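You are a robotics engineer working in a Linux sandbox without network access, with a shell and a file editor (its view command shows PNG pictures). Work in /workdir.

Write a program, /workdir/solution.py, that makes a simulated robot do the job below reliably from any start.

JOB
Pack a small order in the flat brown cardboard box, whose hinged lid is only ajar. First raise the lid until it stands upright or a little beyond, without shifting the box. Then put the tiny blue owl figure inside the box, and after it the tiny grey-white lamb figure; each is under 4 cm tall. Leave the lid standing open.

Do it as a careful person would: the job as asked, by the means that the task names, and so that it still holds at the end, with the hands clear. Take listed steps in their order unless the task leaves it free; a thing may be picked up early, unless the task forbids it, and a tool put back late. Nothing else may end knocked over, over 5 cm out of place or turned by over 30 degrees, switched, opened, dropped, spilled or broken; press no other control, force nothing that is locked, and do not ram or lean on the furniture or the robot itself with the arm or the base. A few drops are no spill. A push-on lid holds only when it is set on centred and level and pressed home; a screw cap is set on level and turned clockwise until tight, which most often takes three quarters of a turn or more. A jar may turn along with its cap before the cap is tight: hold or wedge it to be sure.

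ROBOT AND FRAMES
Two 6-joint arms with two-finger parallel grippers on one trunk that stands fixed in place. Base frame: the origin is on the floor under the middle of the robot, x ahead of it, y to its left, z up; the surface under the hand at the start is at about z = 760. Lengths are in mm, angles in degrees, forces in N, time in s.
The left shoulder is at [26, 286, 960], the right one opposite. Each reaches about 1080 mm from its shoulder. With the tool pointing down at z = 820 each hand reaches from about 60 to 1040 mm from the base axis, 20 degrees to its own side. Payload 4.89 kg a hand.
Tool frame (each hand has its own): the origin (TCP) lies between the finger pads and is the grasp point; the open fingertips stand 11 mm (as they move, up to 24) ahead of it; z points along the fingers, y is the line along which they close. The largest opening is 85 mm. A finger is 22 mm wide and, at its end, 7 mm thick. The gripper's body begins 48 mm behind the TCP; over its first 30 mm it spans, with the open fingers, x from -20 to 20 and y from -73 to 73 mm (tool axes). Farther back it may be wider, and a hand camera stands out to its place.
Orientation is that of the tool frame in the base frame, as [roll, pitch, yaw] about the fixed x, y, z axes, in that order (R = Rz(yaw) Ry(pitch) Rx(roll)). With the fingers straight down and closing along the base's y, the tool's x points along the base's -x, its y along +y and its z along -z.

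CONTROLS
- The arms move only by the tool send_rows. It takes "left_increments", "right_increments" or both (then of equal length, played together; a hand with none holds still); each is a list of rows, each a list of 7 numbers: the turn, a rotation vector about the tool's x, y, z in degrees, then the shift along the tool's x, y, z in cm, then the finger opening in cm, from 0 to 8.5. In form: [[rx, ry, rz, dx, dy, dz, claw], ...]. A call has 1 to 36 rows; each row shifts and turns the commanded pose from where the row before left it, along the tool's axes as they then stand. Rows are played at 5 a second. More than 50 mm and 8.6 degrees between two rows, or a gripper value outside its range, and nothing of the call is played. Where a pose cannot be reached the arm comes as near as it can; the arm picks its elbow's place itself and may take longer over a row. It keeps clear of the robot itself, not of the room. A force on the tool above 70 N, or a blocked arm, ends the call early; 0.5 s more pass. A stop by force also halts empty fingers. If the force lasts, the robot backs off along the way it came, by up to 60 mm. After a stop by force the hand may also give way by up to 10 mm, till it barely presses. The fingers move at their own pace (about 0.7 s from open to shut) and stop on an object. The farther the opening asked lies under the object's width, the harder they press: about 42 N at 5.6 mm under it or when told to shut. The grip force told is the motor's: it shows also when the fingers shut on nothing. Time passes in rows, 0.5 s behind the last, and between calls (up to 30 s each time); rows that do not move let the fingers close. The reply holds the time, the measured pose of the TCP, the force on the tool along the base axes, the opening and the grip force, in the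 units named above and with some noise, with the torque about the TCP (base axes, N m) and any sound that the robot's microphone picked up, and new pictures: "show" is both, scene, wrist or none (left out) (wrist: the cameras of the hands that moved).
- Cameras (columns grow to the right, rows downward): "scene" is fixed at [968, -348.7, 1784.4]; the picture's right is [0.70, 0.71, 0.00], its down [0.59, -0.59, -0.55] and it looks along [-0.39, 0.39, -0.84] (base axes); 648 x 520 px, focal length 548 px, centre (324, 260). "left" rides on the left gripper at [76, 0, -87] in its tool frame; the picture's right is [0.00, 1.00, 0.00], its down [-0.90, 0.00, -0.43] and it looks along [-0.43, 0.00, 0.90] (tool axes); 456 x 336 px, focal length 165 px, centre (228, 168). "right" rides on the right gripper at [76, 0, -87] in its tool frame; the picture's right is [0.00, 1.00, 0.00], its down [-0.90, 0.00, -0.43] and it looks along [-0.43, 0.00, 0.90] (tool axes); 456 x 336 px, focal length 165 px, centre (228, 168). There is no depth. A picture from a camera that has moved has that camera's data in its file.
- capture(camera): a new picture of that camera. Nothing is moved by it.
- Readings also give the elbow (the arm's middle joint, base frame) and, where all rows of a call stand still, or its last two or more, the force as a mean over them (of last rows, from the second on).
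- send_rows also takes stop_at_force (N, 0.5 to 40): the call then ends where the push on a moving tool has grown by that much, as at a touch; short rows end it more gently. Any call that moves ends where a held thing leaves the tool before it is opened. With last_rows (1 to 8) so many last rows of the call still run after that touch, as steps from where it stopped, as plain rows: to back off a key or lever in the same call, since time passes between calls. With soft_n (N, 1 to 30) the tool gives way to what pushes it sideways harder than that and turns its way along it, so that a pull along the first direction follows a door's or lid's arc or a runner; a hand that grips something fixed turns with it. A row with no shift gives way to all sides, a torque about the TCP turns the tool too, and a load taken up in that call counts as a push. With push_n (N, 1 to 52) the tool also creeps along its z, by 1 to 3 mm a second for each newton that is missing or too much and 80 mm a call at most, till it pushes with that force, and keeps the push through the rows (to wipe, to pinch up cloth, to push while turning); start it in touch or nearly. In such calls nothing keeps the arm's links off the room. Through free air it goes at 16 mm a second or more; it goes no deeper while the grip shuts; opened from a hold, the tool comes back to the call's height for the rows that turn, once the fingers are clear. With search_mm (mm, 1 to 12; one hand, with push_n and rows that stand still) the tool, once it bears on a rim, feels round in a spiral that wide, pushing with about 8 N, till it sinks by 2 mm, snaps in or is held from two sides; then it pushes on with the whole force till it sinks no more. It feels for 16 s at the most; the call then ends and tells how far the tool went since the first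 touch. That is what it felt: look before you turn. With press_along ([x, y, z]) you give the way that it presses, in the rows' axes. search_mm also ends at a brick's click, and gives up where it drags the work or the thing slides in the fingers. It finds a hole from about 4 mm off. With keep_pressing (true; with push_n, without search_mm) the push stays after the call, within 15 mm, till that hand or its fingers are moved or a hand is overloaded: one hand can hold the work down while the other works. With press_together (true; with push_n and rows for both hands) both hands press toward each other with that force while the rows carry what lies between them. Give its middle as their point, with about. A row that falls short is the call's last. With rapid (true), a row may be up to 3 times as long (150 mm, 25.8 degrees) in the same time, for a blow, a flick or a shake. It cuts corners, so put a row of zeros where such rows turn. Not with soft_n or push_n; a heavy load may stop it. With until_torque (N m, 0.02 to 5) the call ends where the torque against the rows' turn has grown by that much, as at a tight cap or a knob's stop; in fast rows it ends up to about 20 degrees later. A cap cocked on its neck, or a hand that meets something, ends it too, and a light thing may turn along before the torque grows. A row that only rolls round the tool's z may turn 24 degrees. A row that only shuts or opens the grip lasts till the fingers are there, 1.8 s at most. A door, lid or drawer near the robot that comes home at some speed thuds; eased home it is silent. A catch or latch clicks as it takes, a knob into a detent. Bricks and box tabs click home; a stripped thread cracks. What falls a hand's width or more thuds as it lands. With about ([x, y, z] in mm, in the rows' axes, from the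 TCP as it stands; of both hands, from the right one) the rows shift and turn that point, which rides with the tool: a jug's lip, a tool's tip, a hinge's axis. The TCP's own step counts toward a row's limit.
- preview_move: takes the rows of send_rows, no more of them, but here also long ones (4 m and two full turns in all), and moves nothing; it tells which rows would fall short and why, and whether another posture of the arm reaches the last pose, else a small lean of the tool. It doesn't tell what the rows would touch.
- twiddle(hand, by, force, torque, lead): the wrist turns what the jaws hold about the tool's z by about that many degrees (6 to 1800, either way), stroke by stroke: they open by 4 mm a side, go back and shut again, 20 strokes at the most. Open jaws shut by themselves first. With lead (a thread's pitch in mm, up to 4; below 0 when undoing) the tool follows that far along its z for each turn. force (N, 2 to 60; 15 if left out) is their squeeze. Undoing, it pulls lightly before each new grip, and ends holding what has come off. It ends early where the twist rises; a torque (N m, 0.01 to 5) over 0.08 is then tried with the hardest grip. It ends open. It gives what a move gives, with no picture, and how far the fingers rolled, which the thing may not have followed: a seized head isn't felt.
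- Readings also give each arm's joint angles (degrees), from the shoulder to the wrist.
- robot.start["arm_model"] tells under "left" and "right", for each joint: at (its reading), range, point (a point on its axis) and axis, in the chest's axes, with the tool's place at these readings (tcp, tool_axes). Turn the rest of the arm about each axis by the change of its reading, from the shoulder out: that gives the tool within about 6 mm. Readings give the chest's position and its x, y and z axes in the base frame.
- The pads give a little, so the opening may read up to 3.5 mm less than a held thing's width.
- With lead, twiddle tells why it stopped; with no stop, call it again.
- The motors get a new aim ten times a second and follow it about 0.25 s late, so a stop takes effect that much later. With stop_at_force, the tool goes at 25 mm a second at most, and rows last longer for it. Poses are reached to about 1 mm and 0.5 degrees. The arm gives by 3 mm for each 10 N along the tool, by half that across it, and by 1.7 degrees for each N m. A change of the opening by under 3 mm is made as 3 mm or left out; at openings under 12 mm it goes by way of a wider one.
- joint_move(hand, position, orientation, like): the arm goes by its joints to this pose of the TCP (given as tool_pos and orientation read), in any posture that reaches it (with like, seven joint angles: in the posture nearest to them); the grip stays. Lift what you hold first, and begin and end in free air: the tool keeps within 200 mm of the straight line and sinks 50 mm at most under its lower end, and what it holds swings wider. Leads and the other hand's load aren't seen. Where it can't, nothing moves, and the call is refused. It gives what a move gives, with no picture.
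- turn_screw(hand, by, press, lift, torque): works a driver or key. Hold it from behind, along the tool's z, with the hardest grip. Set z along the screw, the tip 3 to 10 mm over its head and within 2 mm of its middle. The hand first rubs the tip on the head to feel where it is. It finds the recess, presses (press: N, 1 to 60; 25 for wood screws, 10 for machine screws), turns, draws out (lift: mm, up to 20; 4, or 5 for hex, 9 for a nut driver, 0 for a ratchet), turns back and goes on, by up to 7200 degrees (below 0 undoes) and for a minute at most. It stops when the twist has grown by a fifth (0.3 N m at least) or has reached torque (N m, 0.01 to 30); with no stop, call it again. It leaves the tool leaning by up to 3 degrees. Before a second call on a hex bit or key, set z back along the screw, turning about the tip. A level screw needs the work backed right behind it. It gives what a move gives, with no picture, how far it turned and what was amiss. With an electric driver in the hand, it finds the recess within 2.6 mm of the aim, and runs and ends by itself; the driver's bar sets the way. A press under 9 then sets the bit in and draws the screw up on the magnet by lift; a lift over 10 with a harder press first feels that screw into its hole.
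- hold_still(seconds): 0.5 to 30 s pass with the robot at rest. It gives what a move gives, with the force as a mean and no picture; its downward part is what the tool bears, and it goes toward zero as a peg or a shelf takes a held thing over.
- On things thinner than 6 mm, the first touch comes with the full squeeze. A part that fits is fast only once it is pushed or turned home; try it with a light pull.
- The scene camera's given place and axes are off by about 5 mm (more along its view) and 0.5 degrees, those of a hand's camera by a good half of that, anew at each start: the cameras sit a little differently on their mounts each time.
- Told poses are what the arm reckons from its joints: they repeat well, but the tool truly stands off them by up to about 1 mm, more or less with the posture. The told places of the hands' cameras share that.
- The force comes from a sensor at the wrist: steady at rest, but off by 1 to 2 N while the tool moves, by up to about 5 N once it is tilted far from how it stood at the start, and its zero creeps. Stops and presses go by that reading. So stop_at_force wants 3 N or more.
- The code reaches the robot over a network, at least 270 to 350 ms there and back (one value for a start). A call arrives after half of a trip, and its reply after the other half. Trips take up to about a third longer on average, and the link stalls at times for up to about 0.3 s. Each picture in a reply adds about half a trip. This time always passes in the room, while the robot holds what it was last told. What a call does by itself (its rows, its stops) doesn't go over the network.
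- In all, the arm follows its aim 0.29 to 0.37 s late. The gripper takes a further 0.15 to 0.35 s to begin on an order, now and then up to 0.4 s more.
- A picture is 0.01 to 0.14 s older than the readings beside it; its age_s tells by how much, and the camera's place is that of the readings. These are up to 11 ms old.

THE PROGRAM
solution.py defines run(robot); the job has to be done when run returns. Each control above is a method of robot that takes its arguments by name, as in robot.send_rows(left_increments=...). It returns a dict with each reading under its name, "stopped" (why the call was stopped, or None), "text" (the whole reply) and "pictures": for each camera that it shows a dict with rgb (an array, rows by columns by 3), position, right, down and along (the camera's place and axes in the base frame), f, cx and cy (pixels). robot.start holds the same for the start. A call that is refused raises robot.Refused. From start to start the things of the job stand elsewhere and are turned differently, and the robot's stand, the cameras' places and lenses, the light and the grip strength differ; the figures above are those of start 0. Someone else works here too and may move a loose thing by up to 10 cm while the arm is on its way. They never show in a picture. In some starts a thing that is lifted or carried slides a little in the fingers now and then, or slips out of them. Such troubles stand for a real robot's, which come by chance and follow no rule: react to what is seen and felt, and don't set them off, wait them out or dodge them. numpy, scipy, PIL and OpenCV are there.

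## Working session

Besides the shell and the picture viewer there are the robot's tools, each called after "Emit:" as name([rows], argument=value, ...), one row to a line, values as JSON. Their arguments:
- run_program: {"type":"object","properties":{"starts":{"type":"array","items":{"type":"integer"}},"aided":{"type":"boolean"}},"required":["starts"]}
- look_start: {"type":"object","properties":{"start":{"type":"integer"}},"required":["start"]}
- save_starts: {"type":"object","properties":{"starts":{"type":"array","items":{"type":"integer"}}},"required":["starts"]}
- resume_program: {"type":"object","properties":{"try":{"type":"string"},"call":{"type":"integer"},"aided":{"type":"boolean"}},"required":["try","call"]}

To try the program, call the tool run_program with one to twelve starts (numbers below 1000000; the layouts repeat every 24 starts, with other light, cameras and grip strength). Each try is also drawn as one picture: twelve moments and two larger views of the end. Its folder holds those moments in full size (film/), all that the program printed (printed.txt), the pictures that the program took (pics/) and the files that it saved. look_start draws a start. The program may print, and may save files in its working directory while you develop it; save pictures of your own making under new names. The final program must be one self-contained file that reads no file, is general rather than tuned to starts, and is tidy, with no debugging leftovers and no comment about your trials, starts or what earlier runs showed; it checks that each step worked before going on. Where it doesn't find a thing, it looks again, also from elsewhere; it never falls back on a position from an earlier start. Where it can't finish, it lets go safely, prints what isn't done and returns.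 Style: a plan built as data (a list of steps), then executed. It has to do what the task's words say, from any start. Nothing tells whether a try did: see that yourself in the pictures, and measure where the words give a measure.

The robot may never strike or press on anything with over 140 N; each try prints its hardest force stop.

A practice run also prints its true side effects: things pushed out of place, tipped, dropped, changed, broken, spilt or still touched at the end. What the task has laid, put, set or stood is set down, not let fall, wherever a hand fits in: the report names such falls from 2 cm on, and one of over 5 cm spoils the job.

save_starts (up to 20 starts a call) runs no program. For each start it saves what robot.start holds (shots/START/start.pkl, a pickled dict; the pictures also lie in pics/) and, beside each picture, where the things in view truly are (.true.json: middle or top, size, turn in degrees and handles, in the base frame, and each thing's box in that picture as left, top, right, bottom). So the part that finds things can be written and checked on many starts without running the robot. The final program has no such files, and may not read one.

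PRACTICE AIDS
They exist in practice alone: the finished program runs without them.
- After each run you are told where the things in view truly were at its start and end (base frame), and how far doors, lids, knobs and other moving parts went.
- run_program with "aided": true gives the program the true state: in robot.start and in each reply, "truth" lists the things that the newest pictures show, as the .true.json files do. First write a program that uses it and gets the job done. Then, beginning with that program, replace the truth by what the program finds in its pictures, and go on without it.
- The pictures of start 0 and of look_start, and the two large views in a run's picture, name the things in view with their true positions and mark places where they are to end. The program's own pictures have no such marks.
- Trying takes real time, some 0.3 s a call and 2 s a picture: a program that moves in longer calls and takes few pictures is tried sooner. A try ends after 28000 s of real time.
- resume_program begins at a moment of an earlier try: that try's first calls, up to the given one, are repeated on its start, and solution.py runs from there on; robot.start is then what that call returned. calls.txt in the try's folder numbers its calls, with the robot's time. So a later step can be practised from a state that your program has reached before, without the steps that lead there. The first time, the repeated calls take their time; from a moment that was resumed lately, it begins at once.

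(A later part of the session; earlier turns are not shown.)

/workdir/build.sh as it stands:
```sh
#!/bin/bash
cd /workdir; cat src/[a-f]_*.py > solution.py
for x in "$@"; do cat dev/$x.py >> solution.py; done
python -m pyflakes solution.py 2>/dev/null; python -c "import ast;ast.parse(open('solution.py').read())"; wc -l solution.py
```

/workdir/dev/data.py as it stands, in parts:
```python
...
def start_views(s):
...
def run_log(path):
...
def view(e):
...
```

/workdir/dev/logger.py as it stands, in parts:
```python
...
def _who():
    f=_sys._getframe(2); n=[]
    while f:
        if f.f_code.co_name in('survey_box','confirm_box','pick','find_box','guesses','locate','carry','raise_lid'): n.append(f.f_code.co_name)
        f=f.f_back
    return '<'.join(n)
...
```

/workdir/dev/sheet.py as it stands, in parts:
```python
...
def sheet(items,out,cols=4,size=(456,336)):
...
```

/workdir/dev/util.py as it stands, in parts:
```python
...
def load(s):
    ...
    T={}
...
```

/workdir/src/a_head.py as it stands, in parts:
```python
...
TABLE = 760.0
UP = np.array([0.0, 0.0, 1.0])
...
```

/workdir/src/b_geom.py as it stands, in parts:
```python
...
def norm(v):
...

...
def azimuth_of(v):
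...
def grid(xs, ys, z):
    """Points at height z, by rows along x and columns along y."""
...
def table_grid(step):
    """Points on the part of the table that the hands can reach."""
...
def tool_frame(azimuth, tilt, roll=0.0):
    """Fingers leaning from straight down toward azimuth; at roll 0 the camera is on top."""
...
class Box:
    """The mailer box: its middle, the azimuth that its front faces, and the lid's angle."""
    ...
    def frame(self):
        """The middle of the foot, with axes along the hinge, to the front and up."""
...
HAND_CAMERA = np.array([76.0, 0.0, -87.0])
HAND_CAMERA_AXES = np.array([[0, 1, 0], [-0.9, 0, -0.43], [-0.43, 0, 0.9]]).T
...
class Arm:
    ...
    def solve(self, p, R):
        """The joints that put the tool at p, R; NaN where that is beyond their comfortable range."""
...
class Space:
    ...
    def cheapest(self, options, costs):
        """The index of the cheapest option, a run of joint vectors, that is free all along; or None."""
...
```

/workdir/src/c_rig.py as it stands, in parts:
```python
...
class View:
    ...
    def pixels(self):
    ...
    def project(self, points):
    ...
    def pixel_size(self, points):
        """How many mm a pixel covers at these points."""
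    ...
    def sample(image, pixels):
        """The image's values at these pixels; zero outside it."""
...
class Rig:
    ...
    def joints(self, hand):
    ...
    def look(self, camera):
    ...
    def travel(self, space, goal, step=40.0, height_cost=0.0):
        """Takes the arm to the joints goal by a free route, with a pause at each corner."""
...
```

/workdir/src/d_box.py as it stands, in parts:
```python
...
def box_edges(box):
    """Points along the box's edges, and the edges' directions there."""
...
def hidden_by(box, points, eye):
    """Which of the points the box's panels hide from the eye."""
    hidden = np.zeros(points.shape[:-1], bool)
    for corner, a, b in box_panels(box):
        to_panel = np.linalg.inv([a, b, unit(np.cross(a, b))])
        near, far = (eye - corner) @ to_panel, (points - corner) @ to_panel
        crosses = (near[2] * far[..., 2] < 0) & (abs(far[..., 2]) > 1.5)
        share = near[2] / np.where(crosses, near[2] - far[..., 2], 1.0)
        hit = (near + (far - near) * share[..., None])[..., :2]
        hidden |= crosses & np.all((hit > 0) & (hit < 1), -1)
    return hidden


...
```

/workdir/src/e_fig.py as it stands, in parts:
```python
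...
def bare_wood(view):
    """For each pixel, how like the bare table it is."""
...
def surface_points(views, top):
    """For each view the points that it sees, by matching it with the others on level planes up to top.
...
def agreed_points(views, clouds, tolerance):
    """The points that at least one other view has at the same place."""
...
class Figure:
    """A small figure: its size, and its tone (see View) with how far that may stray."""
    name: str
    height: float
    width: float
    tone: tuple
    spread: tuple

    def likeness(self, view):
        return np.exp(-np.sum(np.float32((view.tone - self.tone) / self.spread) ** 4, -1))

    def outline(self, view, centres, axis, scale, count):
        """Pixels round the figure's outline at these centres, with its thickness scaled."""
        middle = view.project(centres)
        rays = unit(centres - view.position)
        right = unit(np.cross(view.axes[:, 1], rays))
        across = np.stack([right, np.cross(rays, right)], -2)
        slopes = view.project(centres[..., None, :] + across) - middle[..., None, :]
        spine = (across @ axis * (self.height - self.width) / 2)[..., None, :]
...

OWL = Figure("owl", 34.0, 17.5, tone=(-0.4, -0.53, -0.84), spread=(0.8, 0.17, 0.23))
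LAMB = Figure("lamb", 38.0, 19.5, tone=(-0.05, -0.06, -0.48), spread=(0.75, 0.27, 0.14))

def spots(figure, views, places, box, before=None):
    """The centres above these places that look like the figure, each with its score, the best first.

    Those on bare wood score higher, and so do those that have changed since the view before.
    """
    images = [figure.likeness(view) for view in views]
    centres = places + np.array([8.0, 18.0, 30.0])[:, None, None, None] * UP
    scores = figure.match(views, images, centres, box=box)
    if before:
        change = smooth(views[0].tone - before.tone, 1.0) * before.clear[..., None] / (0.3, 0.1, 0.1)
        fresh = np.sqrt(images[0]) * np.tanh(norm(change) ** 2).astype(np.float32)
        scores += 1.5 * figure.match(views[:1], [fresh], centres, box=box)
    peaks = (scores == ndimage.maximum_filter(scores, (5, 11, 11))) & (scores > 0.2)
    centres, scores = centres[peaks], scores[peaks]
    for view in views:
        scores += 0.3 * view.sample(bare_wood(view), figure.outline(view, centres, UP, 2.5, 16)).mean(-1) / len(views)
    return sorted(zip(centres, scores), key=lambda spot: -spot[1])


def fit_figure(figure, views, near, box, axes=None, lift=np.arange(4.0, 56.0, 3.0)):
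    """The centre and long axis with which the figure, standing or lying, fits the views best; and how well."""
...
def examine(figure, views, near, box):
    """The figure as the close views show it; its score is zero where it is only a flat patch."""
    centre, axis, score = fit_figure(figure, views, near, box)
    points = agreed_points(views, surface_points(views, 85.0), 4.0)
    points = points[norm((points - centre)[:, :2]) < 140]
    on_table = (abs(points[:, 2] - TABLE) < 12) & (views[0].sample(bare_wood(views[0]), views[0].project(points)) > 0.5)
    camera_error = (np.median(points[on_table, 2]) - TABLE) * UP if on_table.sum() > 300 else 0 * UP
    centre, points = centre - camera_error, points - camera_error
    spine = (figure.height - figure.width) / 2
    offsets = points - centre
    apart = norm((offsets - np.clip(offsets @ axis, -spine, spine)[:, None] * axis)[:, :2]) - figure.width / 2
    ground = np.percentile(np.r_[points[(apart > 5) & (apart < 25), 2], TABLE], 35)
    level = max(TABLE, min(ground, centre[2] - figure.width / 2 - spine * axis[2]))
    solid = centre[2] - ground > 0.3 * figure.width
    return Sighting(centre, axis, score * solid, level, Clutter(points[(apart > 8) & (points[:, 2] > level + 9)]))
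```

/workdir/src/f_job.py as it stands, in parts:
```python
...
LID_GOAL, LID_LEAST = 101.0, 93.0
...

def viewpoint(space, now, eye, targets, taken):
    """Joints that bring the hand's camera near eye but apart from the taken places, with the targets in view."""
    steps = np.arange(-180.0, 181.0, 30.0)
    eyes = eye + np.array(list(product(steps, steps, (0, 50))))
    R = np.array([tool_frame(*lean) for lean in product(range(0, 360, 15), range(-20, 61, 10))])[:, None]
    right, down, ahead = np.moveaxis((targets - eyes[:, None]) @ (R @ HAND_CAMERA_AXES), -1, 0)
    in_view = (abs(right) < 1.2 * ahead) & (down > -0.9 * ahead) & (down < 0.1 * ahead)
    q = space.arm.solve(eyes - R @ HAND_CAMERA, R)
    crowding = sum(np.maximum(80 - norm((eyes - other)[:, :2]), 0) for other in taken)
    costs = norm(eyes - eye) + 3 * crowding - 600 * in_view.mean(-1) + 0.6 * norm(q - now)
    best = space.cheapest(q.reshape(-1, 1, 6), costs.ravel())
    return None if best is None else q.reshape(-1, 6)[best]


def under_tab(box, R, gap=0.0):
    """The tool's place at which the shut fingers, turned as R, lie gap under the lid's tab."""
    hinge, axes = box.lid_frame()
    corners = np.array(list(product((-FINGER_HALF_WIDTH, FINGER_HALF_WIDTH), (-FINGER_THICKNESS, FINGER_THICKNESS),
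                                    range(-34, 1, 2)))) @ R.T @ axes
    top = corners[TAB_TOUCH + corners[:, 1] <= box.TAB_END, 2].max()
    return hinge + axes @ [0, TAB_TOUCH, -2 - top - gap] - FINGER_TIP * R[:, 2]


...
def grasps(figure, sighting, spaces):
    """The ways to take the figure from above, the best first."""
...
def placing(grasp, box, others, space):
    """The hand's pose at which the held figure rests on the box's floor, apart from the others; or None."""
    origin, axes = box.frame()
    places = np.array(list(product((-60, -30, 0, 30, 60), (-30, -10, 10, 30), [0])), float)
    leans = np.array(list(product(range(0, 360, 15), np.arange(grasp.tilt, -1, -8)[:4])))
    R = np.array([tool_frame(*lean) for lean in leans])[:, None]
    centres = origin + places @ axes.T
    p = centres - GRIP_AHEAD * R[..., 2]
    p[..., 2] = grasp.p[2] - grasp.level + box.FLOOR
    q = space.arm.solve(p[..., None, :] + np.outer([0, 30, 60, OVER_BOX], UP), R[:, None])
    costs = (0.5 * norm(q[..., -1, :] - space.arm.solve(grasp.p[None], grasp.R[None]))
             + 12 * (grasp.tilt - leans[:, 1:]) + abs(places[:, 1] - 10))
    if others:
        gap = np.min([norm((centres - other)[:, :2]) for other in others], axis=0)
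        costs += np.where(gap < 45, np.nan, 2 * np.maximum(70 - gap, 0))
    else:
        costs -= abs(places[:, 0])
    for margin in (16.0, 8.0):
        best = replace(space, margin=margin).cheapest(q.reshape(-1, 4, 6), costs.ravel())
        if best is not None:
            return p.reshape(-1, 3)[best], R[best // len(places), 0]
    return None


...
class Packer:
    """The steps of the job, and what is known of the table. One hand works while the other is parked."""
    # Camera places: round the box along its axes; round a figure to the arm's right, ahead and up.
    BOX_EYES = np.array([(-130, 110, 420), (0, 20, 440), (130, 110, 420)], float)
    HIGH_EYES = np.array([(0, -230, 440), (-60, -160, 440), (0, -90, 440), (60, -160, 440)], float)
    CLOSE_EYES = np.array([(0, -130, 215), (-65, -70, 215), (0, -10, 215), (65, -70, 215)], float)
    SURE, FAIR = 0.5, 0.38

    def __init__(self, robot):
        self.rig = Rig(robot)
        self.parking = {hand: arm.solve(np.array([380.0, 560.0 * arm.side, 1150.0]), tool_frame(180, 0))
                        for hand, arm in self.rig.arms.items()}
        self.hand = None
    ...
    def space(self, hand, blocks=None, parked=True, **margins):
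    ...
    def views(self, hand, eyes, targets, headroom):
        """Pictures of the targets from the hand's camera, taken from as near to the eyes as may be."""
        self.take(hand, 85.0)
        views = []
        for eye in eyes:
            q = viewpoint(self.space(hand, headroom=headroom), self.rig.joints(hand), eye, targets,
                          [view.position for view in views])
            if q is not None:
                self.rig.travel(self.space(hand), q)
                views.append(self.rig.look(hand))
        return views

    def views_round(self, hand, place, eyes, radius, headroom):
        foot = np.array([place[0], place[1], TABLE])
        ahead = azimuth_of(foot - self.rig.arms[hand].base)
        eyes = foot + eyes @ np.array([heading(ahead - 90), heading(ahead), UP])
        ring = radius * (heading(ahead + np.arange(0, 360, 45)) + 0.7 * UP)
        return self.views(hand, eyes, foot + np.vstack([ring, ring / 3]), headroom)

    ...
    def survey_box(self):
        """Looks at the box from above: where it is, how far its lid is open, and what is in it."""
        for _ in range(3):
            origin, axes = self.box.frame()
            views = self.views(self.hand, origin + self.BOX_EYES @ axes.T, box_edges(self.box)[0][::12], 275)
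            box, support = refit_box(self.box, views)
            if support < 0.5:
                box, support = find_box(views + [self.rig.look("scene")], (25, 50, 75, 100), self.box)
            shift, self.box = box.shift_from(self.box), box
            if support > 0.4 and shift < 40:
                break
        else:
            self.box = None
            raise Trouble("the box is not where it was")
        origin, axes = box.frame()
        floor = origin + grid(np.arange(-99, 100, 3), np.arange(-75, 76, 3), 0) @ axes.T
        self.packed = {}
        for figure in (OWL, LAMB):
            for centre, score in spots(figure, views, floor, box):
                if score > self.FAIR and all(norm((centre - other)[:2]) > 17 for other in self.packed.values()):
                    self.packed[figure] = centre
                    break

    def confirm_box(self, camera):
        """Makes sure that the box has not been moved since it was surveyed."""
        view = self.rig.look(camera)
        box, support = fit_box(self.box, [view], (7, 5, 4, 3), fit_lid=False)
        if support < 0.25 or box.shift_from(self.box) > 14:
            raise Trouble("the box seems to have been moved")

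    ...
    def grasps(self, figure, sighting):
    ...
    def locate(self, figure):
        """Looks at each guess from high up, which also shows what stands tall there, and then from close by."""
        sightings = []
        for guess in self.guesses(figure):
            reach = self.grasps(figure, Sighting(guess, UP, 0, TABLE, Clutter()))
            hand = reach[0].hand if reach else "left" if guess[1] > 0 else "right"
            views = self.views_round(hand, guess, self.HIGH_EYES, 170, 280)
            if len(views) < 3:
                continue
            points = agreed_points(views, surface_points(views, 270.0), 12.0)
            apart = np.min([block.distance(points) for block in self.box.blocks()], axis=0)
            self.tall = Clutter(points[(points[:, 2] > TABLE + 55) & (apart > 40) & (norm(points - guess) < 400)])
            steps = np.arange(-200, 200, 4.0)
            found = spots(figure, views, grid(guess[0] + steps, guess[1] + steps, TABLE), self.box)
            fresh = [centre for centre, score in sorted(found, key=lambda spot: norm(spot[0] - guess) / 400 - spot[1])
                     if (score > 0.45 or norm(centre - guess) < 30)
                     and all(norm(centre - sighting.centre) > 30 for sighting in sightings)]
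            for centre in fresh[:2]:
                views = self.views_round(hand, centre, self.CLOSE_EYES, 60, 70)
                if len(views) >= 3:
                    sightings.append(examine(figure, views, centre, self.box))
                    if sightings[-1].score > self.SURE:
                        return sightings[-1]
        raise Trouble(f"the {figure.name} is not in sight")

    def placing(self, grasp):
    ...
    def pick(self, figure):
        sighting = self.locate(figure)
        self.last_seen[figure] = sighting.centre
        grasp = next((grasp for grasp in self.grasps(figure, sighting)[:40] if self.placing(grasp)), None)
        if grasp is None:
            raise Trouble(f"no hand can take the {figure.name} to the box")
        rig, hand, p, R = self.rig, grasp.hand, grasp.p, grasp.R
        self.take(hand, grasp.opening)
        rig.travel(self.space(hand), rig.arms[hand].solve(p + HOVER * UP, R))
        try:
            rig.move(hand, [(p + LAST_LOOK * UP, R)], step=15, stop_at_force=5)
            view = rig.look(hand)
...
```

```bash
cd /workdir; for s in 31 14 3; do echo == $s; grep -v -e surface_points -e "follow.*  short" runs/007_start$s/dev.txt | tail -n +9 | cut -c1-190; done
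```

```text
== 31
spots survey_box lamb  true [1010.0, -89.0, 779.0] tilt 0 0.2s
spots guesses<locate<pick owl 0.86@[860.0, 42.0, 768.0] 0.52@[856.0, 122.0, 790.0] 0.39@[692.0, 210.0, 790.0] true [869.0, 32.0, 777.0] tilt 0 0.7s
spots locate<pick owl 0.64@[872.0, 34.0, 768.0] 0.46@[780.0, 234.0, 768.0] 0.37@[852.0, 102.0, 768.0] true [869.0, 32.0, 777.0] tilt 0 0.4s
fit_figure locate<pick owl [865.5, 33.7, 779.2] axis [0.0, 0.0, 1.0] 0.73 true [869.0, 32.0, 777.0] tilt 0 0.3s
examine locate<pick [865.5, 33.7, 777.7] score 0.73 level 760.7 n 2520 2.7s
placing left tilt 15 az 0.0 [862.9, 33.7, 791.8] -> ([332.0, -94.0, 793.0], -150.0, 15.0)
fit_figure pick owl [865.1, 28.4, 777.7] axis [0.0, 0.0, 1.0] 0.82 true [869.0, 32.0, 777.0] tilt 0 0.0s
shut left 16.8
placing left tilt 15 az 0.0 [862.6, 28.4, 791.8] -> ([332.0, -94.0, 793.0], -150.0, 15.0)
fit_box confirm_box<carry [316.0, -63.1, 4.4, 102.5] sup 0.71 err [-1.7, 2.1, -0.1, 1.6] shift 3.3 0.0s
follow carry stopped in row 10 (left hand): the force on the tool changed by as muc short [1.1, 0.5, 15.7] w 16.8
refit_box survey_box [315.8, -66.1, 4.4, 102.8] sup 0.68 err [-1.9, -0.9, -0.1, 1.9] 0.3s
spots survey_box owl 0.62@[324.0, -93.0, 790.0] true [327.0, -97.0, 780.0] tilt 0 0.2s
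spots survey_box lamb 0.34@[330.0, -98.0, 778.0] true [1010.0, -89.0, 779.0] tilt 0 0.2s
spots guesses<locate<pick lamb 1.06@[408.0, -474.0, 778.0] 1.01@[896.0, 118.0, 778.0] 1.01@[1008.0, -66.0, 790.0] true [1010.0, -89.0, 779.0] tilt 0 0.7s
spots locate<pick lamb 0.68@[404.0, -498.0, 768.0] 0.48@[604.0, -594.0, 778.0] 0.43@[596.0, -646.0, 768.0] true [1010.0, -89.0, 779.0] tilt 0 0.5s
fit_figure locate<pick lamb [405.4, -503.1, 759.0] axis [0.3, 1.0, 0.0] 0.44 true [1010.0, -89.0, 779.0] tilt 0 0.3s
examine locate<pick [405.4, -503.1, 759.5] score 0.00 level 760.0 n 514 2.8s
fit_figure locate<pick lamb [569.9, -589.0, 823.5] axis [0.0, 0.0, 1.0] 0.22 true [1010.0, -89.0, 779.0] tilt 0 0.4s
examine locate<pick [569.9, -589.0, 828.4] score 0.22 level 760.0 n 1388 3.1s
spots locate<pick lamb 1.11@[1004.0, -78.0, 790.0] 0.59@[804.0, 234.0, 778.0] 0.48@[920.0, 18.0, 790.0] true [1010.0, -89.0, 779.0] tilt 0 0.5s
fit_figure locate<pick lamb [1007.6, -92.4, 782.5] axis [0.0, 0.0, 1.0] 0.74 true [1010.0, -89.0, 779.0] tilt 0 0.4s
examine locate<pick [1007.6, -92.4, 780.8] score 0.74 level 760.0 n 813 2.8s
placing right tilt 40 az 40.0 [1002.7, -96.5, 790.5] -> ([305.0, -11.0, 792.0], 135.0, 32.0)
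fit_figure pick lamb [1004.9, -90.9, 780.8] axis [0.0, 0.0, 1.0] 0.77 true [1010.0, -89.0, 779.0] tilt 0 0.0s
shut right 18.5
placing right tilt 40 az 40.0 [1000.0, -95.0, 790.5] -> ([305.0, -11.0, 792.0], 135.0, 32.0)
fit_box confirm_box<carry [318.1, -66.9, 4.1, 102.8] sup 0.50 err [0.4, -1.6, -0.5, 1.9] shift 3.2 0.0s
follow carry stopped in row 8 (right hand): the force on the tool changed by as muc short [-0.0, 0.5, 17.4] w 18.5
refit_box survey_box [318.0, -64.0, 4.3, 105.4] sup 0.71 err [0.2, 1.2, -0.3, 4.5] 0.3s
spots survey_box owl 0.54@[324.0, -100.0, 790.0] true [327.0, -97.0, 780.0] tilt 0 0.2s
spots survey_box lamb 0.99@[296.0, -8.0, 790.0] 0.33@[330.0, -99.0, 790.0] true [300.0, -6.0, 782.0] tilt 0 0.2s
cpu 39
== 14
spots survey_box lamb  true [938.0, -86.0, 779.0] tilt 0 0.2s
spots guesses<locate<pick owl 0.91@[876.0, 70.0, 768.0] 0.48@[872.0, 158.0, 778.0] 0.46@[704.0, 234.0, 778.0] true [869.0, 82.0, 777.0] tilt 0 0.6s
spots locate<pick owl 0.67@[868.0, 78.0, 768.0] 0.40@[844.0, 146.0, 790.0] 0.34@[860.0, 234.0, 768.0] true [869.0, 82.0, 777.0] tilt 0 0.4s
fit_figure locate<pick owl [867.4, 78.5, 778.9] axis [0.0, 0.0, 1.0] 0.73 true [869.0, 82.0, 777.0] tilt 0 0.3s
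examine locate<pick [867.4, 78.5, 778.5] score 0.73 level 761.4 n 2328 2.7s
placing left tilt 5 az 0.0 [866.5, 78.5, 791.3] -> None
placing left tilt 15 az 0.0 [864.8, 78.5, 792.5] -> None
placing left tilt 15 az 10.0 [864.9, 78.0, 792.5] -> None
placing left tilt 25 az 0.0 [863.2, 78.5, 792.8] -> ([476.0, -143.0, 793.0], 90.0, 25.0)
fit_figure pick owl [866.2, 81.1, 778.5] axis [0.0, 0.0, 1.0] 0.74 true [869.0, 82.0, 777.0] tilt 0 0.0s
shut left 16.6
placing left tilt 25 az 0.0 [862.0, 81.1, 792.8] -> ([476.0, -143.0, 793.0], 90.0, 25.0)
fit_box confirm_box<carry [504.2, -137.2, 256.0, 101.2] sup 0.50 err [-0.4, -0.7, -0.1, 1.5] shift 3.7 0.0s
follow carry stopped in row 9 (left hand): the force on the tool changed by as much short [0.3, 0.2, 16.4] w 16.6
refit_box survey_box [506.2, -140.3, 256.0, 102.2] sup 0.63 err [1.7, -3.7, -0.1, 2.4] 0.4s
spots survey_box owl 0.49@[473.0, -135.0, 778.0] true [477.0, -135.0, 780.0] tilt 0 0.2s
spots survey_box lamb 0.41@[471.0, -144.0, 790.0] 0.40@[473.0, -126.0, 790.0] true [938.0, -86.0, 779.0] tilt 0 0.2s
spots guesses<locate<pick lamb 1.11@[420.0, -450.0, 778.0] 1.09@[948.0, -98.0, 768.0] 0.91@[904.0, 138.0, 778.0] true [938.0, -86.0, 779.0] tilt 0 0.7s
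spots locate<pick lamb 0.80@[392.0, -442.0, 778.0] 0.50@[408.0, -478.0, 768.0] 0.41@[576.0, -534.0, 790.0] true [938.0, -86.0, 779.0] tilt 0 0.5s
fit_figure locate<pick lamb [392.0, -448.9, 767.2] axis [0.7, 0.7, 0.0] 0.46 true [938.0, -86.0, 779.0] tilt 0 0.3s
examine locate<pick [392.0, -448.9, 767.3] score 0.46 level 760.0 n 475 2.7s
fit_figure locate<pick lamb [396.0, -443.7, 768.9] axis [0.0, 0.0, 1.0] 0.45 true [938.0, -86.0, 779.0] tilt 0 0.3s
examine locate<pick [396.0, -443.7, 768.4] score 0.45 level 760.0 n 628 2.8s
spots locate<pick lamb 1.01@[936.0, -90.0, 778.0] 0.48@[804.0, 18.0, 778.0] 0.46@[1004.0, -266.0, 768.0] true [938.0, -86.0, 779.0] tilt 0 0.5s
fit_figure locate<pick lamb [939.7, -92.2, 779.8] axis [0.0, 0.0, 1.0] 0.69 true [938.0, -86.0, 779.0] tilt 0 0.3s
examine locate<pick [939.7, -92.2, 788.1] score 0.69 level 767.4 n 1970 2.9s
placing left tilt 40 az -60.0 [936.5, -86.7, 797.9] -> ([527.0, -181.0, 792.0], 75.0, 24.0)
fit_figure pick lamb [936.2, -86.0, 788.1] axis [0.0, 0.0, 1.0] 0.74 true [938.0, -86.0, 779.0] tilt 0 0.0s
shut left 19.5
placing left tilt 40 az -60.0 [933.0, -80.5, 797.9] -> ([527.0, -181.0, 792.0], 75.0, 24.0)
fit_box confirm_box<carry [502.9, -138.4, 256.4, 102.2] sup 0.63 err [-1.7, -1.8, 0.3, 2.4] shift 4.6 0.0s
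follow carry stopped in row 5 (left hand): the force on the tool changed by as much short [-0.9, -0.3, 25.6] w 19.5
refit_box survey_box [505.5, -140.3, 256.0, 102.2] sup 0.61 err [0.9, -3.8, -0.1, 2.4] 0.3s
spots survey_box owl 0.54@[473.0, -135.0, 778.0] true [477.0, -135.0, 780.0] tilt 0 0.2s
spots survey_box lamb 0.91@[524.0, -179.0, 778.0] 0.39@[473.0, -145.0, 790.0] 0.38@[472.0, -126.0, 790.0] true [526.0, -183.0, 782.0] tilt 0 0.2s
cpu 42
== 3
spots survey_box lamb  true [1019.0, 147.0, 779.0] tilt 0 0.2s
spots guesses<locate<pick owl 1.06@[860.0, 146.0, 778.0] 0.59@[752.0, 494.0, 768.0] 0.56@[744.0, 378.0, 768.0] true [869.0, 132.0, 777.0] tilt 0 0.7s
spots locate<pick owl 0.65@[876.0, 130.0, 768.0] 0.47@[856.0, 194.0, 768.0] 0.46@[780.0, 326.0, 768.0] true [869.0, 132.0, 777.0] tilt 0 0.4s
fit_figure locate<pick owl [873.1, 130.6, 776.5] axis [0.0, 0.0, 1.0] 0.71 true [869.0, 132.0, 777.0] tilt 0 0.3s
examine locate<pick [873.1, 130.6, 775.9] score 0.71 level 760.0 n 1873 2.5s
placing left tilt 5 az -150.0 [873.8, 131.1, 789.9] -> None
placing left tilt 5 az -160.0 [873.9, 130.9, 789.9] -> None
placing left tilt 15 az 30.0 [870.8, 129.3, 791.0] -> None
placing left tilt 5 az 30.0 [872.3, 130.2, 789.9] -> None
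placing left tilt 5 az -140.0 [873.7, 131.2, 789.9] -> None
placing left tilt 5 az -170.0 [873.9, 130.8, 789.9] -> None
placing left tilt 5 az 40.0 [872.4, 130.1, 789.9] -> None
placing left tilt 25 az 30.0 [869.4, 128.5, 791.4] -> ([473.0, -111.0, 793.0], 75.0, 25.0)
fit_figure pick owl [869.7, 127.5, 775.9] axis [0.0, 0.0, 1.0] 0.90 true [869.0, 132.0, 777.0] tilt 0 0.0s
shut left 16.4
placing left tilt 25 az 30.0 [866.1, 125.4, 791.4] -> ([473.0, -111.0, 793.0], 75.0, 25.0)
fit_box confirm_box<carry [453.0, -87.0, 241.4, 101.5] sup 0.36 err [6.8, -2.0, 0.8, 0.5] shift 4.3 0.0s
follow carry stopped in row 10 (left hand): the force on the tool changed by as muc short [0.4, -0.4, 14.4] w 16.4
refit_box survey_box [451.7, -82.8, 241.5, 101.5] sup 0.60 err [5.4, 2.2, 0.9, 0.5] 0.4s
spots survey_box owl 0.51@[478.0, -111.0, 778.0] true [475.0, -107.0, 780.0] tilt 0 0.2s
spots survey_box lamb 0.41@[468.0, -116.0, 790.0] true [1019.0, 147.0, 779.0] tilt 0 0.2s
spots guesses<locate<pick lamb 0.99@[1012.0, 162.0, 778.0] 0.94@[404.0, -386.0, 768.0] 0.83@[584.0, -490.0, 768.0] true [1019.0, 147.0, 779.0] tilt 0 0.7s
spots locate<pick lamb 1.09@[1028.0, 142.0, 768.0] 0.52@[824.0, 90.0, 768.0] 0.45@[928.0, 110.0, 778.0] true [1019.0, 147.0, 779.0] tilt 0 0.5s
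fit_figure locate<pick lamb [1020.4, 143.7, 781.5] axis [0.0, 0.0, 1.0] 0.82 true [1019.0, 147.0, 779.0] tilt 0 0.4s
examine locate<pick [1020.4, 143.7, 779.9] score 0.82 level 760.6 n 2450 2.8s
placing left tilt 33 az 20.0 [1015.3, 141.8, 791.7] -> ([409.0, -99.0, 793.0], 60.0, 25.0)
fit_figure pick lamb [1021.0, 143.2, 779.9] axis [0.0, 0.0, 1.0] 0.73 true [1019.0, 147.0, 779.0] tilt 0 0.0s
shut left 19.2
placing left tilt 33 az 20.0 [1015.8, 141.3, 791.7] -> ([409.0, -99.0, 793.0], 60.0, 25.0)
fit_box confirm_box<carry [452.5, -86.6, 241.2, 101.5] sup 0.56 err [6.2, -1.5, 0.6, 0.5] shift 4.6 0.0s
follow carry stopped in row 9 (left hand): the force on the tool changed by as much short [0.9, -0.0, 16.4] w 19.2
refit_box survey_box [452.1, -83.2, 241.3, 101.5] sup 0.56 err [5.8, 1.8, 0.7, 0.5] 0.4s
spots survey_box owl 0.49@[475.0, -110.0, 778.0] true [475.0, -107.0, 780.0] tilt 0 0.2s
spots survey_box lamb 0.87@[410.0, -98.0, 778.0] 0.43@[468.0, -116.0, 790.0] true [411.0, -97.0, 782.0] tilt 0 0.2s
cpu 30
```

```bash
cd /workdir/dev; cat >> data.py <<'E'
def calls(run,name):
    path=f'/workdir/runs/{run}/log.pkl'; L=run_log(path); C=pickle.load(open(path,'rb'))['calls']; out=[]
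    def de(a):
        if isinstance(a,tuple) and a and a[0]=='views': return [view(L[i]) if isinstance(i,int) else view(next(e for e in L if e['tag']=='start' and e['cam']==i)) for i in a[1]]
        if isinstance(a,tuple) and a and a[0]=='box': return Box(*a[1:])
        if isinstance(a,str) and a in('owl','lamb'): return {'owl':OWL,'lamb':LAMB}[a]
        return a
    for n,who,args in C:
        if n==name:
            idx=[i for a in args if isinstance(a,tuple) and a and a[0]=='views' for i in a[1] if isinstance(i,int)]
            out.append((who,[de(a) for a in args],L[idx[-1]]['T'] if idx else L[0]['T']))
    return out
def crop(v,X,r=40,n=160,img=None):
    u=v.project(X); st=np.linspace(-r,r,n)/v.pixel_size(X); px=u+np.stack(np.meshgrid(st,st),-1)
    im=cv2.remap(v.rgb if img is None else img,px.astype(np.float32),None,cv2.INTER_CUBIC)
    return im if im.ndim==3 else np.dstack([np.clip(im*255,0,255).astype(np.uint8)]*3)
E
cat > t13.py <<'E'
from data import *
np.set_printoptions(precision=2,suppress=True,linewidth=200)
items=[]
for r in ('007_start31','007_start14'):
    for who,(F,vs,near,box),T in calls(r,'examine'):
        if F is not LAMB: continue
        c,ax,sc=fit_figure(F,vs,near,box)
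        for v in vs: items.append((f'{sc:.2f}',crop(v,c)))
        for v in vs: items.append(('',crop(v,c,img=F.likeness(v))))
        t=vs[1].tone[norm(vs[1].pixels()-vs[1].project(c))<7/vs[1].pixel_size(c)]
        P=agreed_points(vs,surface_points(vs,85.),4.); P=P[norm((P-c)[:,:2])<140]; w=vs[0].sample(bare_wood(vs[0]),vs[0].project(P))>0.5
        print(r,c,np.median(t,0),t.std(0),'table',np.percentile(P[w,2],[10,50,90])-TABLE,w.sum(),'top',np.percentile(np.r_[P[norm((P-c)[:,:2])<8,2],0],[25,75])-TABLE,(norm((P-c)[:,:2])<8).sum())
        print('   az',[round(float(azimuth_of(-v.axes[:,1]))) for v in vs],[(v.position-c).round().tolist() for v in vs])
sheet(items,'/workdir/dev/s.png',8,(200,200))
E
python t13.py
```

```text
007_start31 [ 405.44 -503.08  759.03] [-0.3  -0.03 -0.52] [0.07 0.01 0.08] table [-3.04 -0.49  8.67] 8363 top [9.15 9.62] 66
   az [-135, -135, -135, -165] [[-129.0, 33.0, 216.0], [-57.0, 81.0, 216.0], [-13.0, 5.0, 217.0], [-86.0, -45.0, 216.0]]
007_start31 [ 569.86 -588.98  823.53] [-0.23 -0.04 -0.51] [0.03 0.01 0.01] table [-7.39 -4.83  1.15] 9916 top [43.49 66.33] 387
   az [-150, -135, -135, -135] [[-91.0, 32.0, 152.0], [-13.0, 76.0, 152.0], [23.0, -4.0, 152.0], [-54.0, -46.0, 152.0]]
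007_start31 [1007.62  -92.38  782.48] [-0.01 -0.16 -0.5 ] [0.16 0.08 0.02] table [-0.94  1.79  5.04] 48212 top [33.83 36.39] 324
   az [30, 0, 0, 0] [[-120.0, 74.0, 192.0], [-35.0, 105.0, 192.0], [-73.0, 18.0, 191.0], [-126.0, -41.0, 193.0]]
007_start14 [ 391.96 -448.93  767.19] [-0.1  -0.03 -0.54] [0.08 0.01 0.1 ] table [-2.39 -0.11  2.24] 44451 top [0.33 3.99] 510
   az [180, -165, -165, 180] [[-131.0, 14.0, 208.0], [-66.0, 75.0, 208.0], [-11.0, 5.0, 208.0], [-75.0, -54.0, 209.0]]
007_start14 [ 396.01 -443.7   768.95] [-0.11 -0.03 -0.49] [0.07 0.01 0.08] table [-2.13  0.6   2.87] 43523 top [1.65 3.76] 531
   az [-180, -165, -165, -180] [[-117.0, -15.0, 205.0], [-47.0, 40.0, 207.0], [1.0, -35.0, 206.0], [-69.0, -88.0, 206.0]]
007_start14 [939.72 -92.24 779.85] [ 0.27 -0.24 -0.5 ] [0.11 0.01 0.01] table [-11.29  -8.48   0.95] 37092 top [26.47 34.58] 341
   az [-105, -60, -45, -60] [[-126.0, -45.0, 196.0], [-92.0, 36.0, 195.0], [-14.0, -3.0, 196.0], [-46.0, -85.0, 196.0]]
```

View /workdir/dev/s.png

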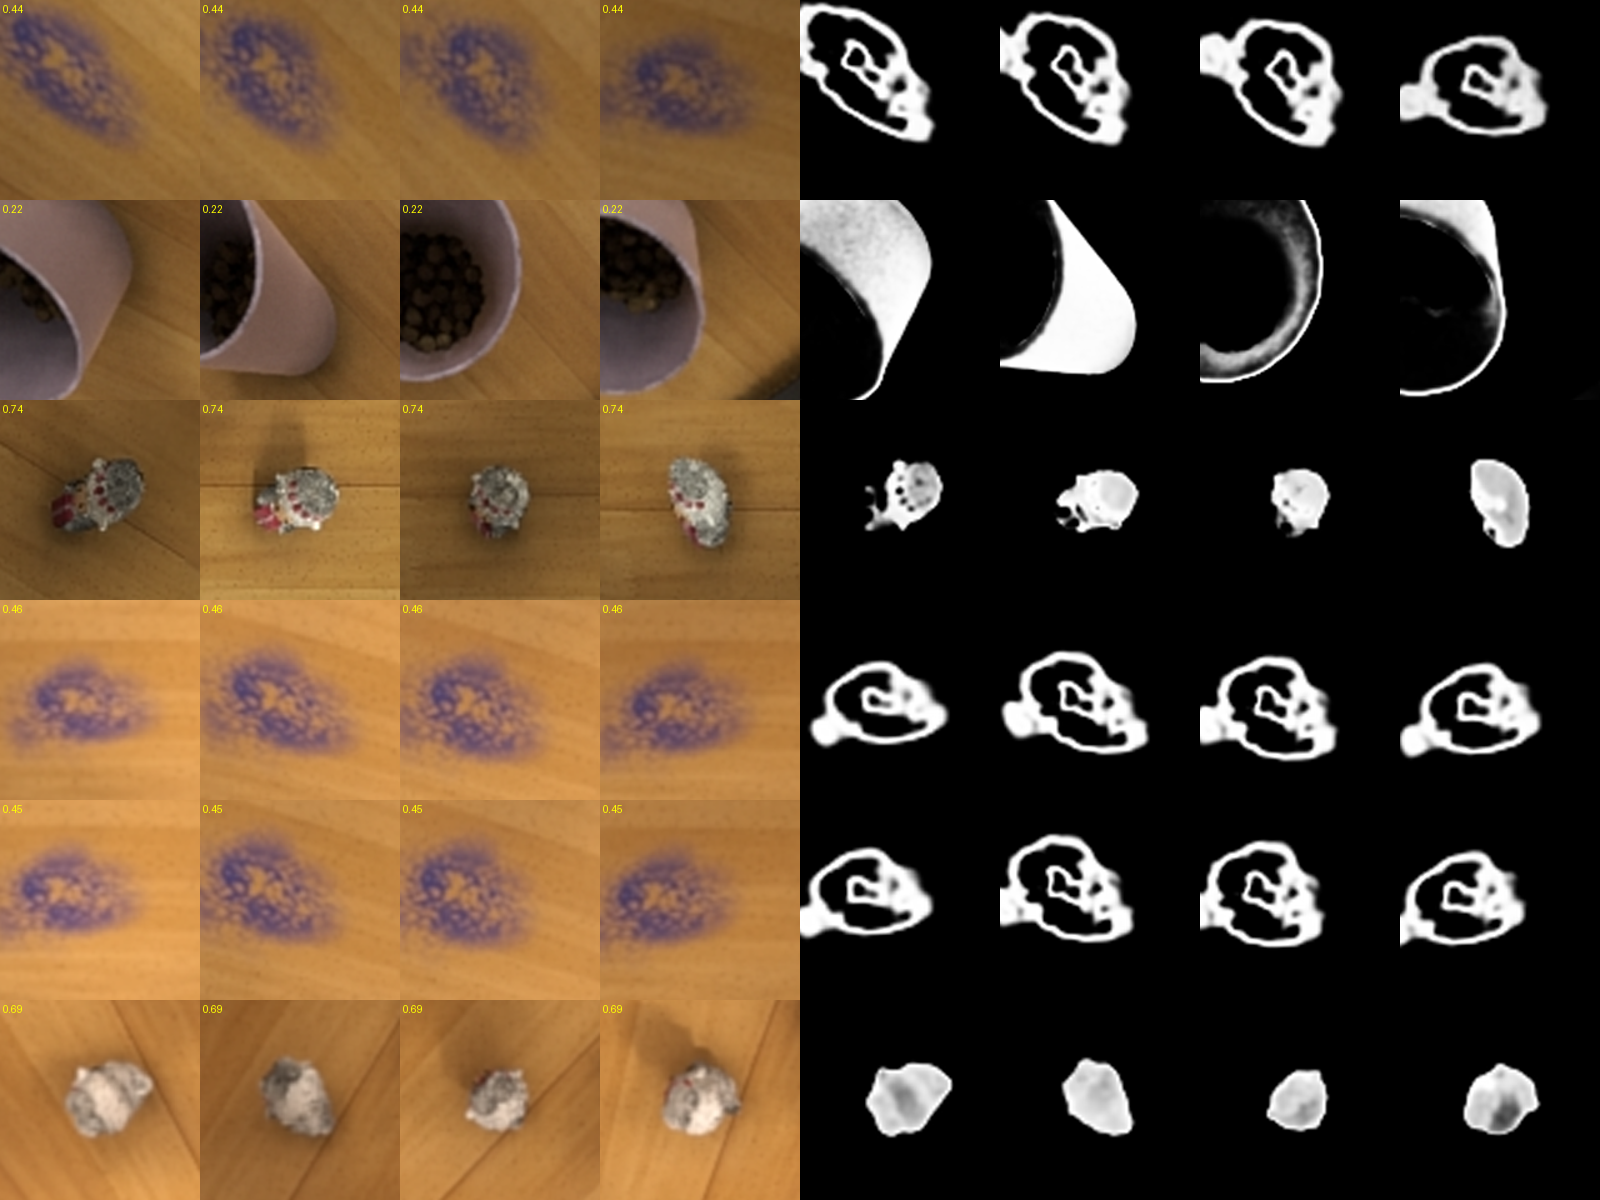

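```bash
cd /workdir; cat > dev/ed.py <<'E'
class Ed:
    def __init__(s,name): s.p='/workdir/'+name; s.s=open(s.p).read()
    def rep(s,a,b,n=1):
        assert s.s.count(a)==n,(s.s.count(a),a); s.s=s.s.replace(a,b); return s
    def between(s,a,b,new):
        i=s.s.index(a); j=s.s.index(b,i); s.s=s.s[:i]+new+s.s[j:]; return s
    def save(s): open(s.p,'w').write(s.s)
E
python - <<'E'
import sys; sys.path.insert(0,'dev')
from ed import Ed
e=Ed('src/e_fig.py')
e.rep('''    """A small figure: its size, and its tone (see View) with how far that may stray."""
    name: str
    height: float
    width: float
    tone: tuple
    spread: tuple

    def likeness(self, view):
        return np.exp(-np.sum(np.float32((view.tone - self.tone) / self.spread) ** 4, -1))
''','''    """A small figure: its size, and its colours, each as a weight, a tone (see View) and that tone's spread."""
    name: str
    height: float
    width: float
    colours: tuple

    def likeness(self, view):
        return np.max([weight * np.exp(-np.sum(np.float32((view.tone - tone) / spread) ** 4, -1))
                       for weight, tone, spread in self.colours], axis=0)
''')
e.between('OWL = Figure','\n\n\ndef spots','''OWL = Figure("owl", 34.0, 17.5, ((1.0, (-0.45, -0.53, -0.84), (0.9, 0.15, 0.2)),      # blue
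                                 (0.6, (-0.2, -0.42, -0.7), (0.9, 0.1, 0.12))))       # blue with white
LAMB = Figure("lamb", 38.0, 19.5, ((1.0, (-0.05, -0.22, -0.48), (0.85, 0.11, 0.12)),  # grey
                                   (0.5, (-0.3, 0.15, -0.5), (0.7, 0.35, 0.1))))      # red trim''')
e.rep('''    solid = centre[2] - ground > 0.3 * figure.width
''','''    top = points[apart < -2, 2]
    solid = centre[2] - ground > 0.25 * figure.width and (len(top) < 40 or np.percentile(top, 85) - ground > 8)
''')
e.save()
e=Ed('src/f_job.py')
e.between('def viewpoint(','def under_tab','''def viewpoints(space, now, eyes, targets, box):
    """Joints that bring the hand's camera to each of the eyes, or all a little aside, with the targets in view.

    The hand is turned alike at all of them, so that an error in the camera's mount shifts all views alike.
    """
    steps = np.arange(-160.0, 161.0, 40.0)
    shifts = np.array(list(product(steps, steps, (0, 45, 90))))
    eyes = eyes + shifts[:, None]
    R = np.array([tool_frame(*lean) for lean in product(range(0, 360, 15), range(-20, 61, 10))])
    unhidden = ~hidden_by(box, targets, eyes[..., None, :]) if box else True
    in_view = []
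    for turn in R:
        right, down, ahead = np.moveaxis((targets - eyes[..., None, :]) @ (turn @ HAND_CAMERA_AXES), -1, 0)
        in_view.append(np.mean(unhidden & (abs(right) < 1.2 * ahead) & (abs(down / ahead + 0.4) < 0.5), (1, 2)))
    R = R[:, None, None]
    q = space.arm.solve(eyes - R @ HAND_CAMERA, R)
    costs = norm(shifts * [1, 1, 1.5]) - 600 * np.array(in_view) + 0.6 * norm(q - now).mean(-1)
    q = q.reshape(-1, *q.shape[2:])
    best = space.cheapest(q, costs.ravel())
    return [] if best is None else q[best]


''')
e.between('        views = []\n        for eye in eyes:','    def views_round','''        views = []
        for q in viewpoints(self.space(hand, headroom=headroom), self.rig.joints(hand), eyes, targets, self.box):
            self.rig.travel(self.space(hand), q)
            views.append(self.rig.look(hand))
        return views

''')
e.rep('''            views = self.views(self.hand, origin + self.BOX_EYES @ axes.T, box_edges(self.box)[0][::12], 275)
''','''            views = [view for eye in origin + self.BOX_EYES @ axes.T
                     for view in self.views(self.hand, eye[None], box_edges(self.box)[0][::12], 275)]
''')
e.between('''        origin, axes = box.frame()
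        floor =''','    def confirm_box','''        if box.lid >= LID_LEAST:
            self.look_inside()

    def look_inside(self):
        origin, axes = self.box.frame()
        floor = origin + grid(np.arange(-99, 100, 3), np.arange(-75, 76, 3), 0) @ axes.T
        targets = floor[::22, ::25].reshape(-1, 3) + 10 * UP
        views = self.views(self.hand, origin + self.INSIDE_EYES @ axes.T, targets, 90)
        self.packed = {}
        for figure in (OWL, LAMB):
            for centre, score in spots(figure, views, floor, self.box):
                if score > self.FAIR and all(norm((centre - other)[:2]) > 17 for other in self.packed.values()):
                    self.packed[figure] = centre
                    break

''')
e.rep('''    HIGH_EYES =''','''    INSIDE_EYES = np.array([(-45, 30, 250), (45, 30, 250)], float)
    HIGH_EYES =''')
e.rep('''            if len(views) < 3:
                continue
''','''            if not views:
                continue
''')
e.rep("if len(views) >= 3:","if views:")
e.rep('''        grasp = next((grasp for grasp in self.grasps(figure, sighting)[:40] if self.placing(grasp)), None)
''','''        best_of_lean = {}
        for grasp in self.grasps(figure, sighting):
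            best_of_lean.setdefault((grasp.hand, grasp.tilt), grasp)
        grasp = next(filter(self.placing, best_of_lean.values()), None)
''')
e.save()
e=Ed('src/d_box.py')
e.rep('''    hidden = np.zeros(points.shape[:-1], bool)
''','''    hidden = False
''')
e.rep('''        crosses = (near[2] * far[..., 2] < 0) & (abs(far[..., 2]) > 1.5)
        share = near[2] / np.where(crosses, near[2] - far[..., 2], 1.0)
''','''        crosses = (near[..., 2] * far[..., 2] < 0) & (abs(far[..., 2]) > 1.5)
        share = near[..., 2] / np.where(crosses, near[..., 2] - far[..., 2], 1.0)
''')
e.rep("hidden |= crosses & np.all((hit > 0) & (hit < 1), -1)","hidden = hidden | crosses & np.all((hit > 0) & (hit < 1), -1)")
e.save()
E
sed -i "s/'survey_box','confirm_box'/'survey_box','look_inside','confirm_box'/" dev/logger.py
./build.sh logger
cd dev; cat > t14.py <<'E'
from data import *
np.set_printoptions(precision=2,suppress=True,linewidth=200)
for F in (OWL,LAMB):
    out=[]
    for s in range(24):
        V,T=start_views(s); X=np.array(T[F.name+' figure']['centre'])
        S=spots(F,[V['scene']],table_grid(4.0),None)
        out.append((max([sc for c,sc in S if norm(c-X)<35]),max([sc for c,sc in S if norm(c-X)>35])))
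    print(F.name,np.array(out).T)
items=[]
for r in ('006_start7','007_start31','007_start14','007_start3'):
    for who,(F,vs,near,box),T in calls(r,'examine'):
        s=examine(F,vs,near,box); print(r,F.name,(s.centre-T[F.name+' figure']['centre']).round(),round(s.score,2),round(fit_figure(F,vs,near,box)[2],2))
for r in ('007_start31','007_start14','007_start3'):
    who,(vs,top),T=[c for c in calls(r,'surface_points') if c[1][1]>200][-1]
    P=agreed_points(vs,surface_points(vs,top),12.); X=np.array(T['lamb figure']['centre'])
    items+=[('',vs[0].rgb),('',vs[2].rgb)]
    H=np.full((120,120),-99.); ij=((P[:,:2]-X[:2]+300)/5).astype(int); ok=((ij>=0)&(ij<120)).all(1); np.maximum.at(H,tuple(ij[ok].T),P[ok,2]-TABLE)
    im=cv2.applyColorMap(np.clip((H+10)/250*255,0,255).astype(np.uint8),cv2.COLORMAP_TURBO)[...,::-1].copy(); im[H==-99]=0
    items.append(('',cv2.resize(im[::-1,::-1],None,fx=4,fy=4,interpolation=cv2.INTER_NEAREST)))
sheet(items,'/workdir/dev/s.png',3,(456,400))
E
python t14.py
```

```text
1319 solution.py
owl [[1.07 0.86 0.71 1.05 0.87 0.83 0.94 0.77 0.76 0.94 0.87 0.83 0.71 1.14 0.93 0.96 1.03 0.85 0.9  1.   1.   1.03 0.99 0.77]
 [0.49 0.69 0.66 0.52 0.68 0.46 0.67 0.87 0.52 0.63 0.36 0.53 0.55 0.45 0.43 0.71 0.5  0.56 0.58 0.52 0.67 0.48 0.45 0.45]]
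lamb [[1.24 0.99 0.88 1.04 0.88 1.28 1.11 1.18 1.22 0.9  1.26 0.87 0.9  0.96 1.21 1.19 1.22 1.23 1.19 1.26 1.11 1.16 1.09 0.98]
 [0.69 0.72 0.79 1.02 0.62 0.73 0.75 0.77 0.82 0.77 0.79 0.66 1.03 0.86 0.78 0.73 0.6  0.89 0.72 0.83 0.9  0.66 0.67 0.79]]
006_start7 owl [-128.  238.   -6.] 0.0 0.29
006_start7 owl [-98. 191.  -8.] 0.0 0.24
006_start7 owl [-117.  287.   -8.] 0.0 0.24
006_start7 owl [-100.  327.  -10.] 0.17 0.17
006_start7 owl [ 3. -1. -0.] 0.73 0.73
007_start31 owl [-4.  2.  1.] 0.74 0.74
007_start31 lamb [-605. -413.  -20.] 0.0 0.18
007_start31 lamb [-439. -502.   45.] 0.1 0.1
007_start31 lamb [-2. -4.  1.] 0.74 0.74
007_start14 owl [-2. -3.  1.] 0.73 0.73
007_start14 lamb [-543. -362.  -15.] 0.0 0.2
007_start14 lamb [-547. -363.   -8.] 0.0 0.19
007_start14 lamb [ 1. -6.  9.] 0.86 0.86
007_start3 owl [ 4. -1. -1.] 0.71 0.71
007_start3 lamb [ 1. -4.  1.] 0.92 0.92
```

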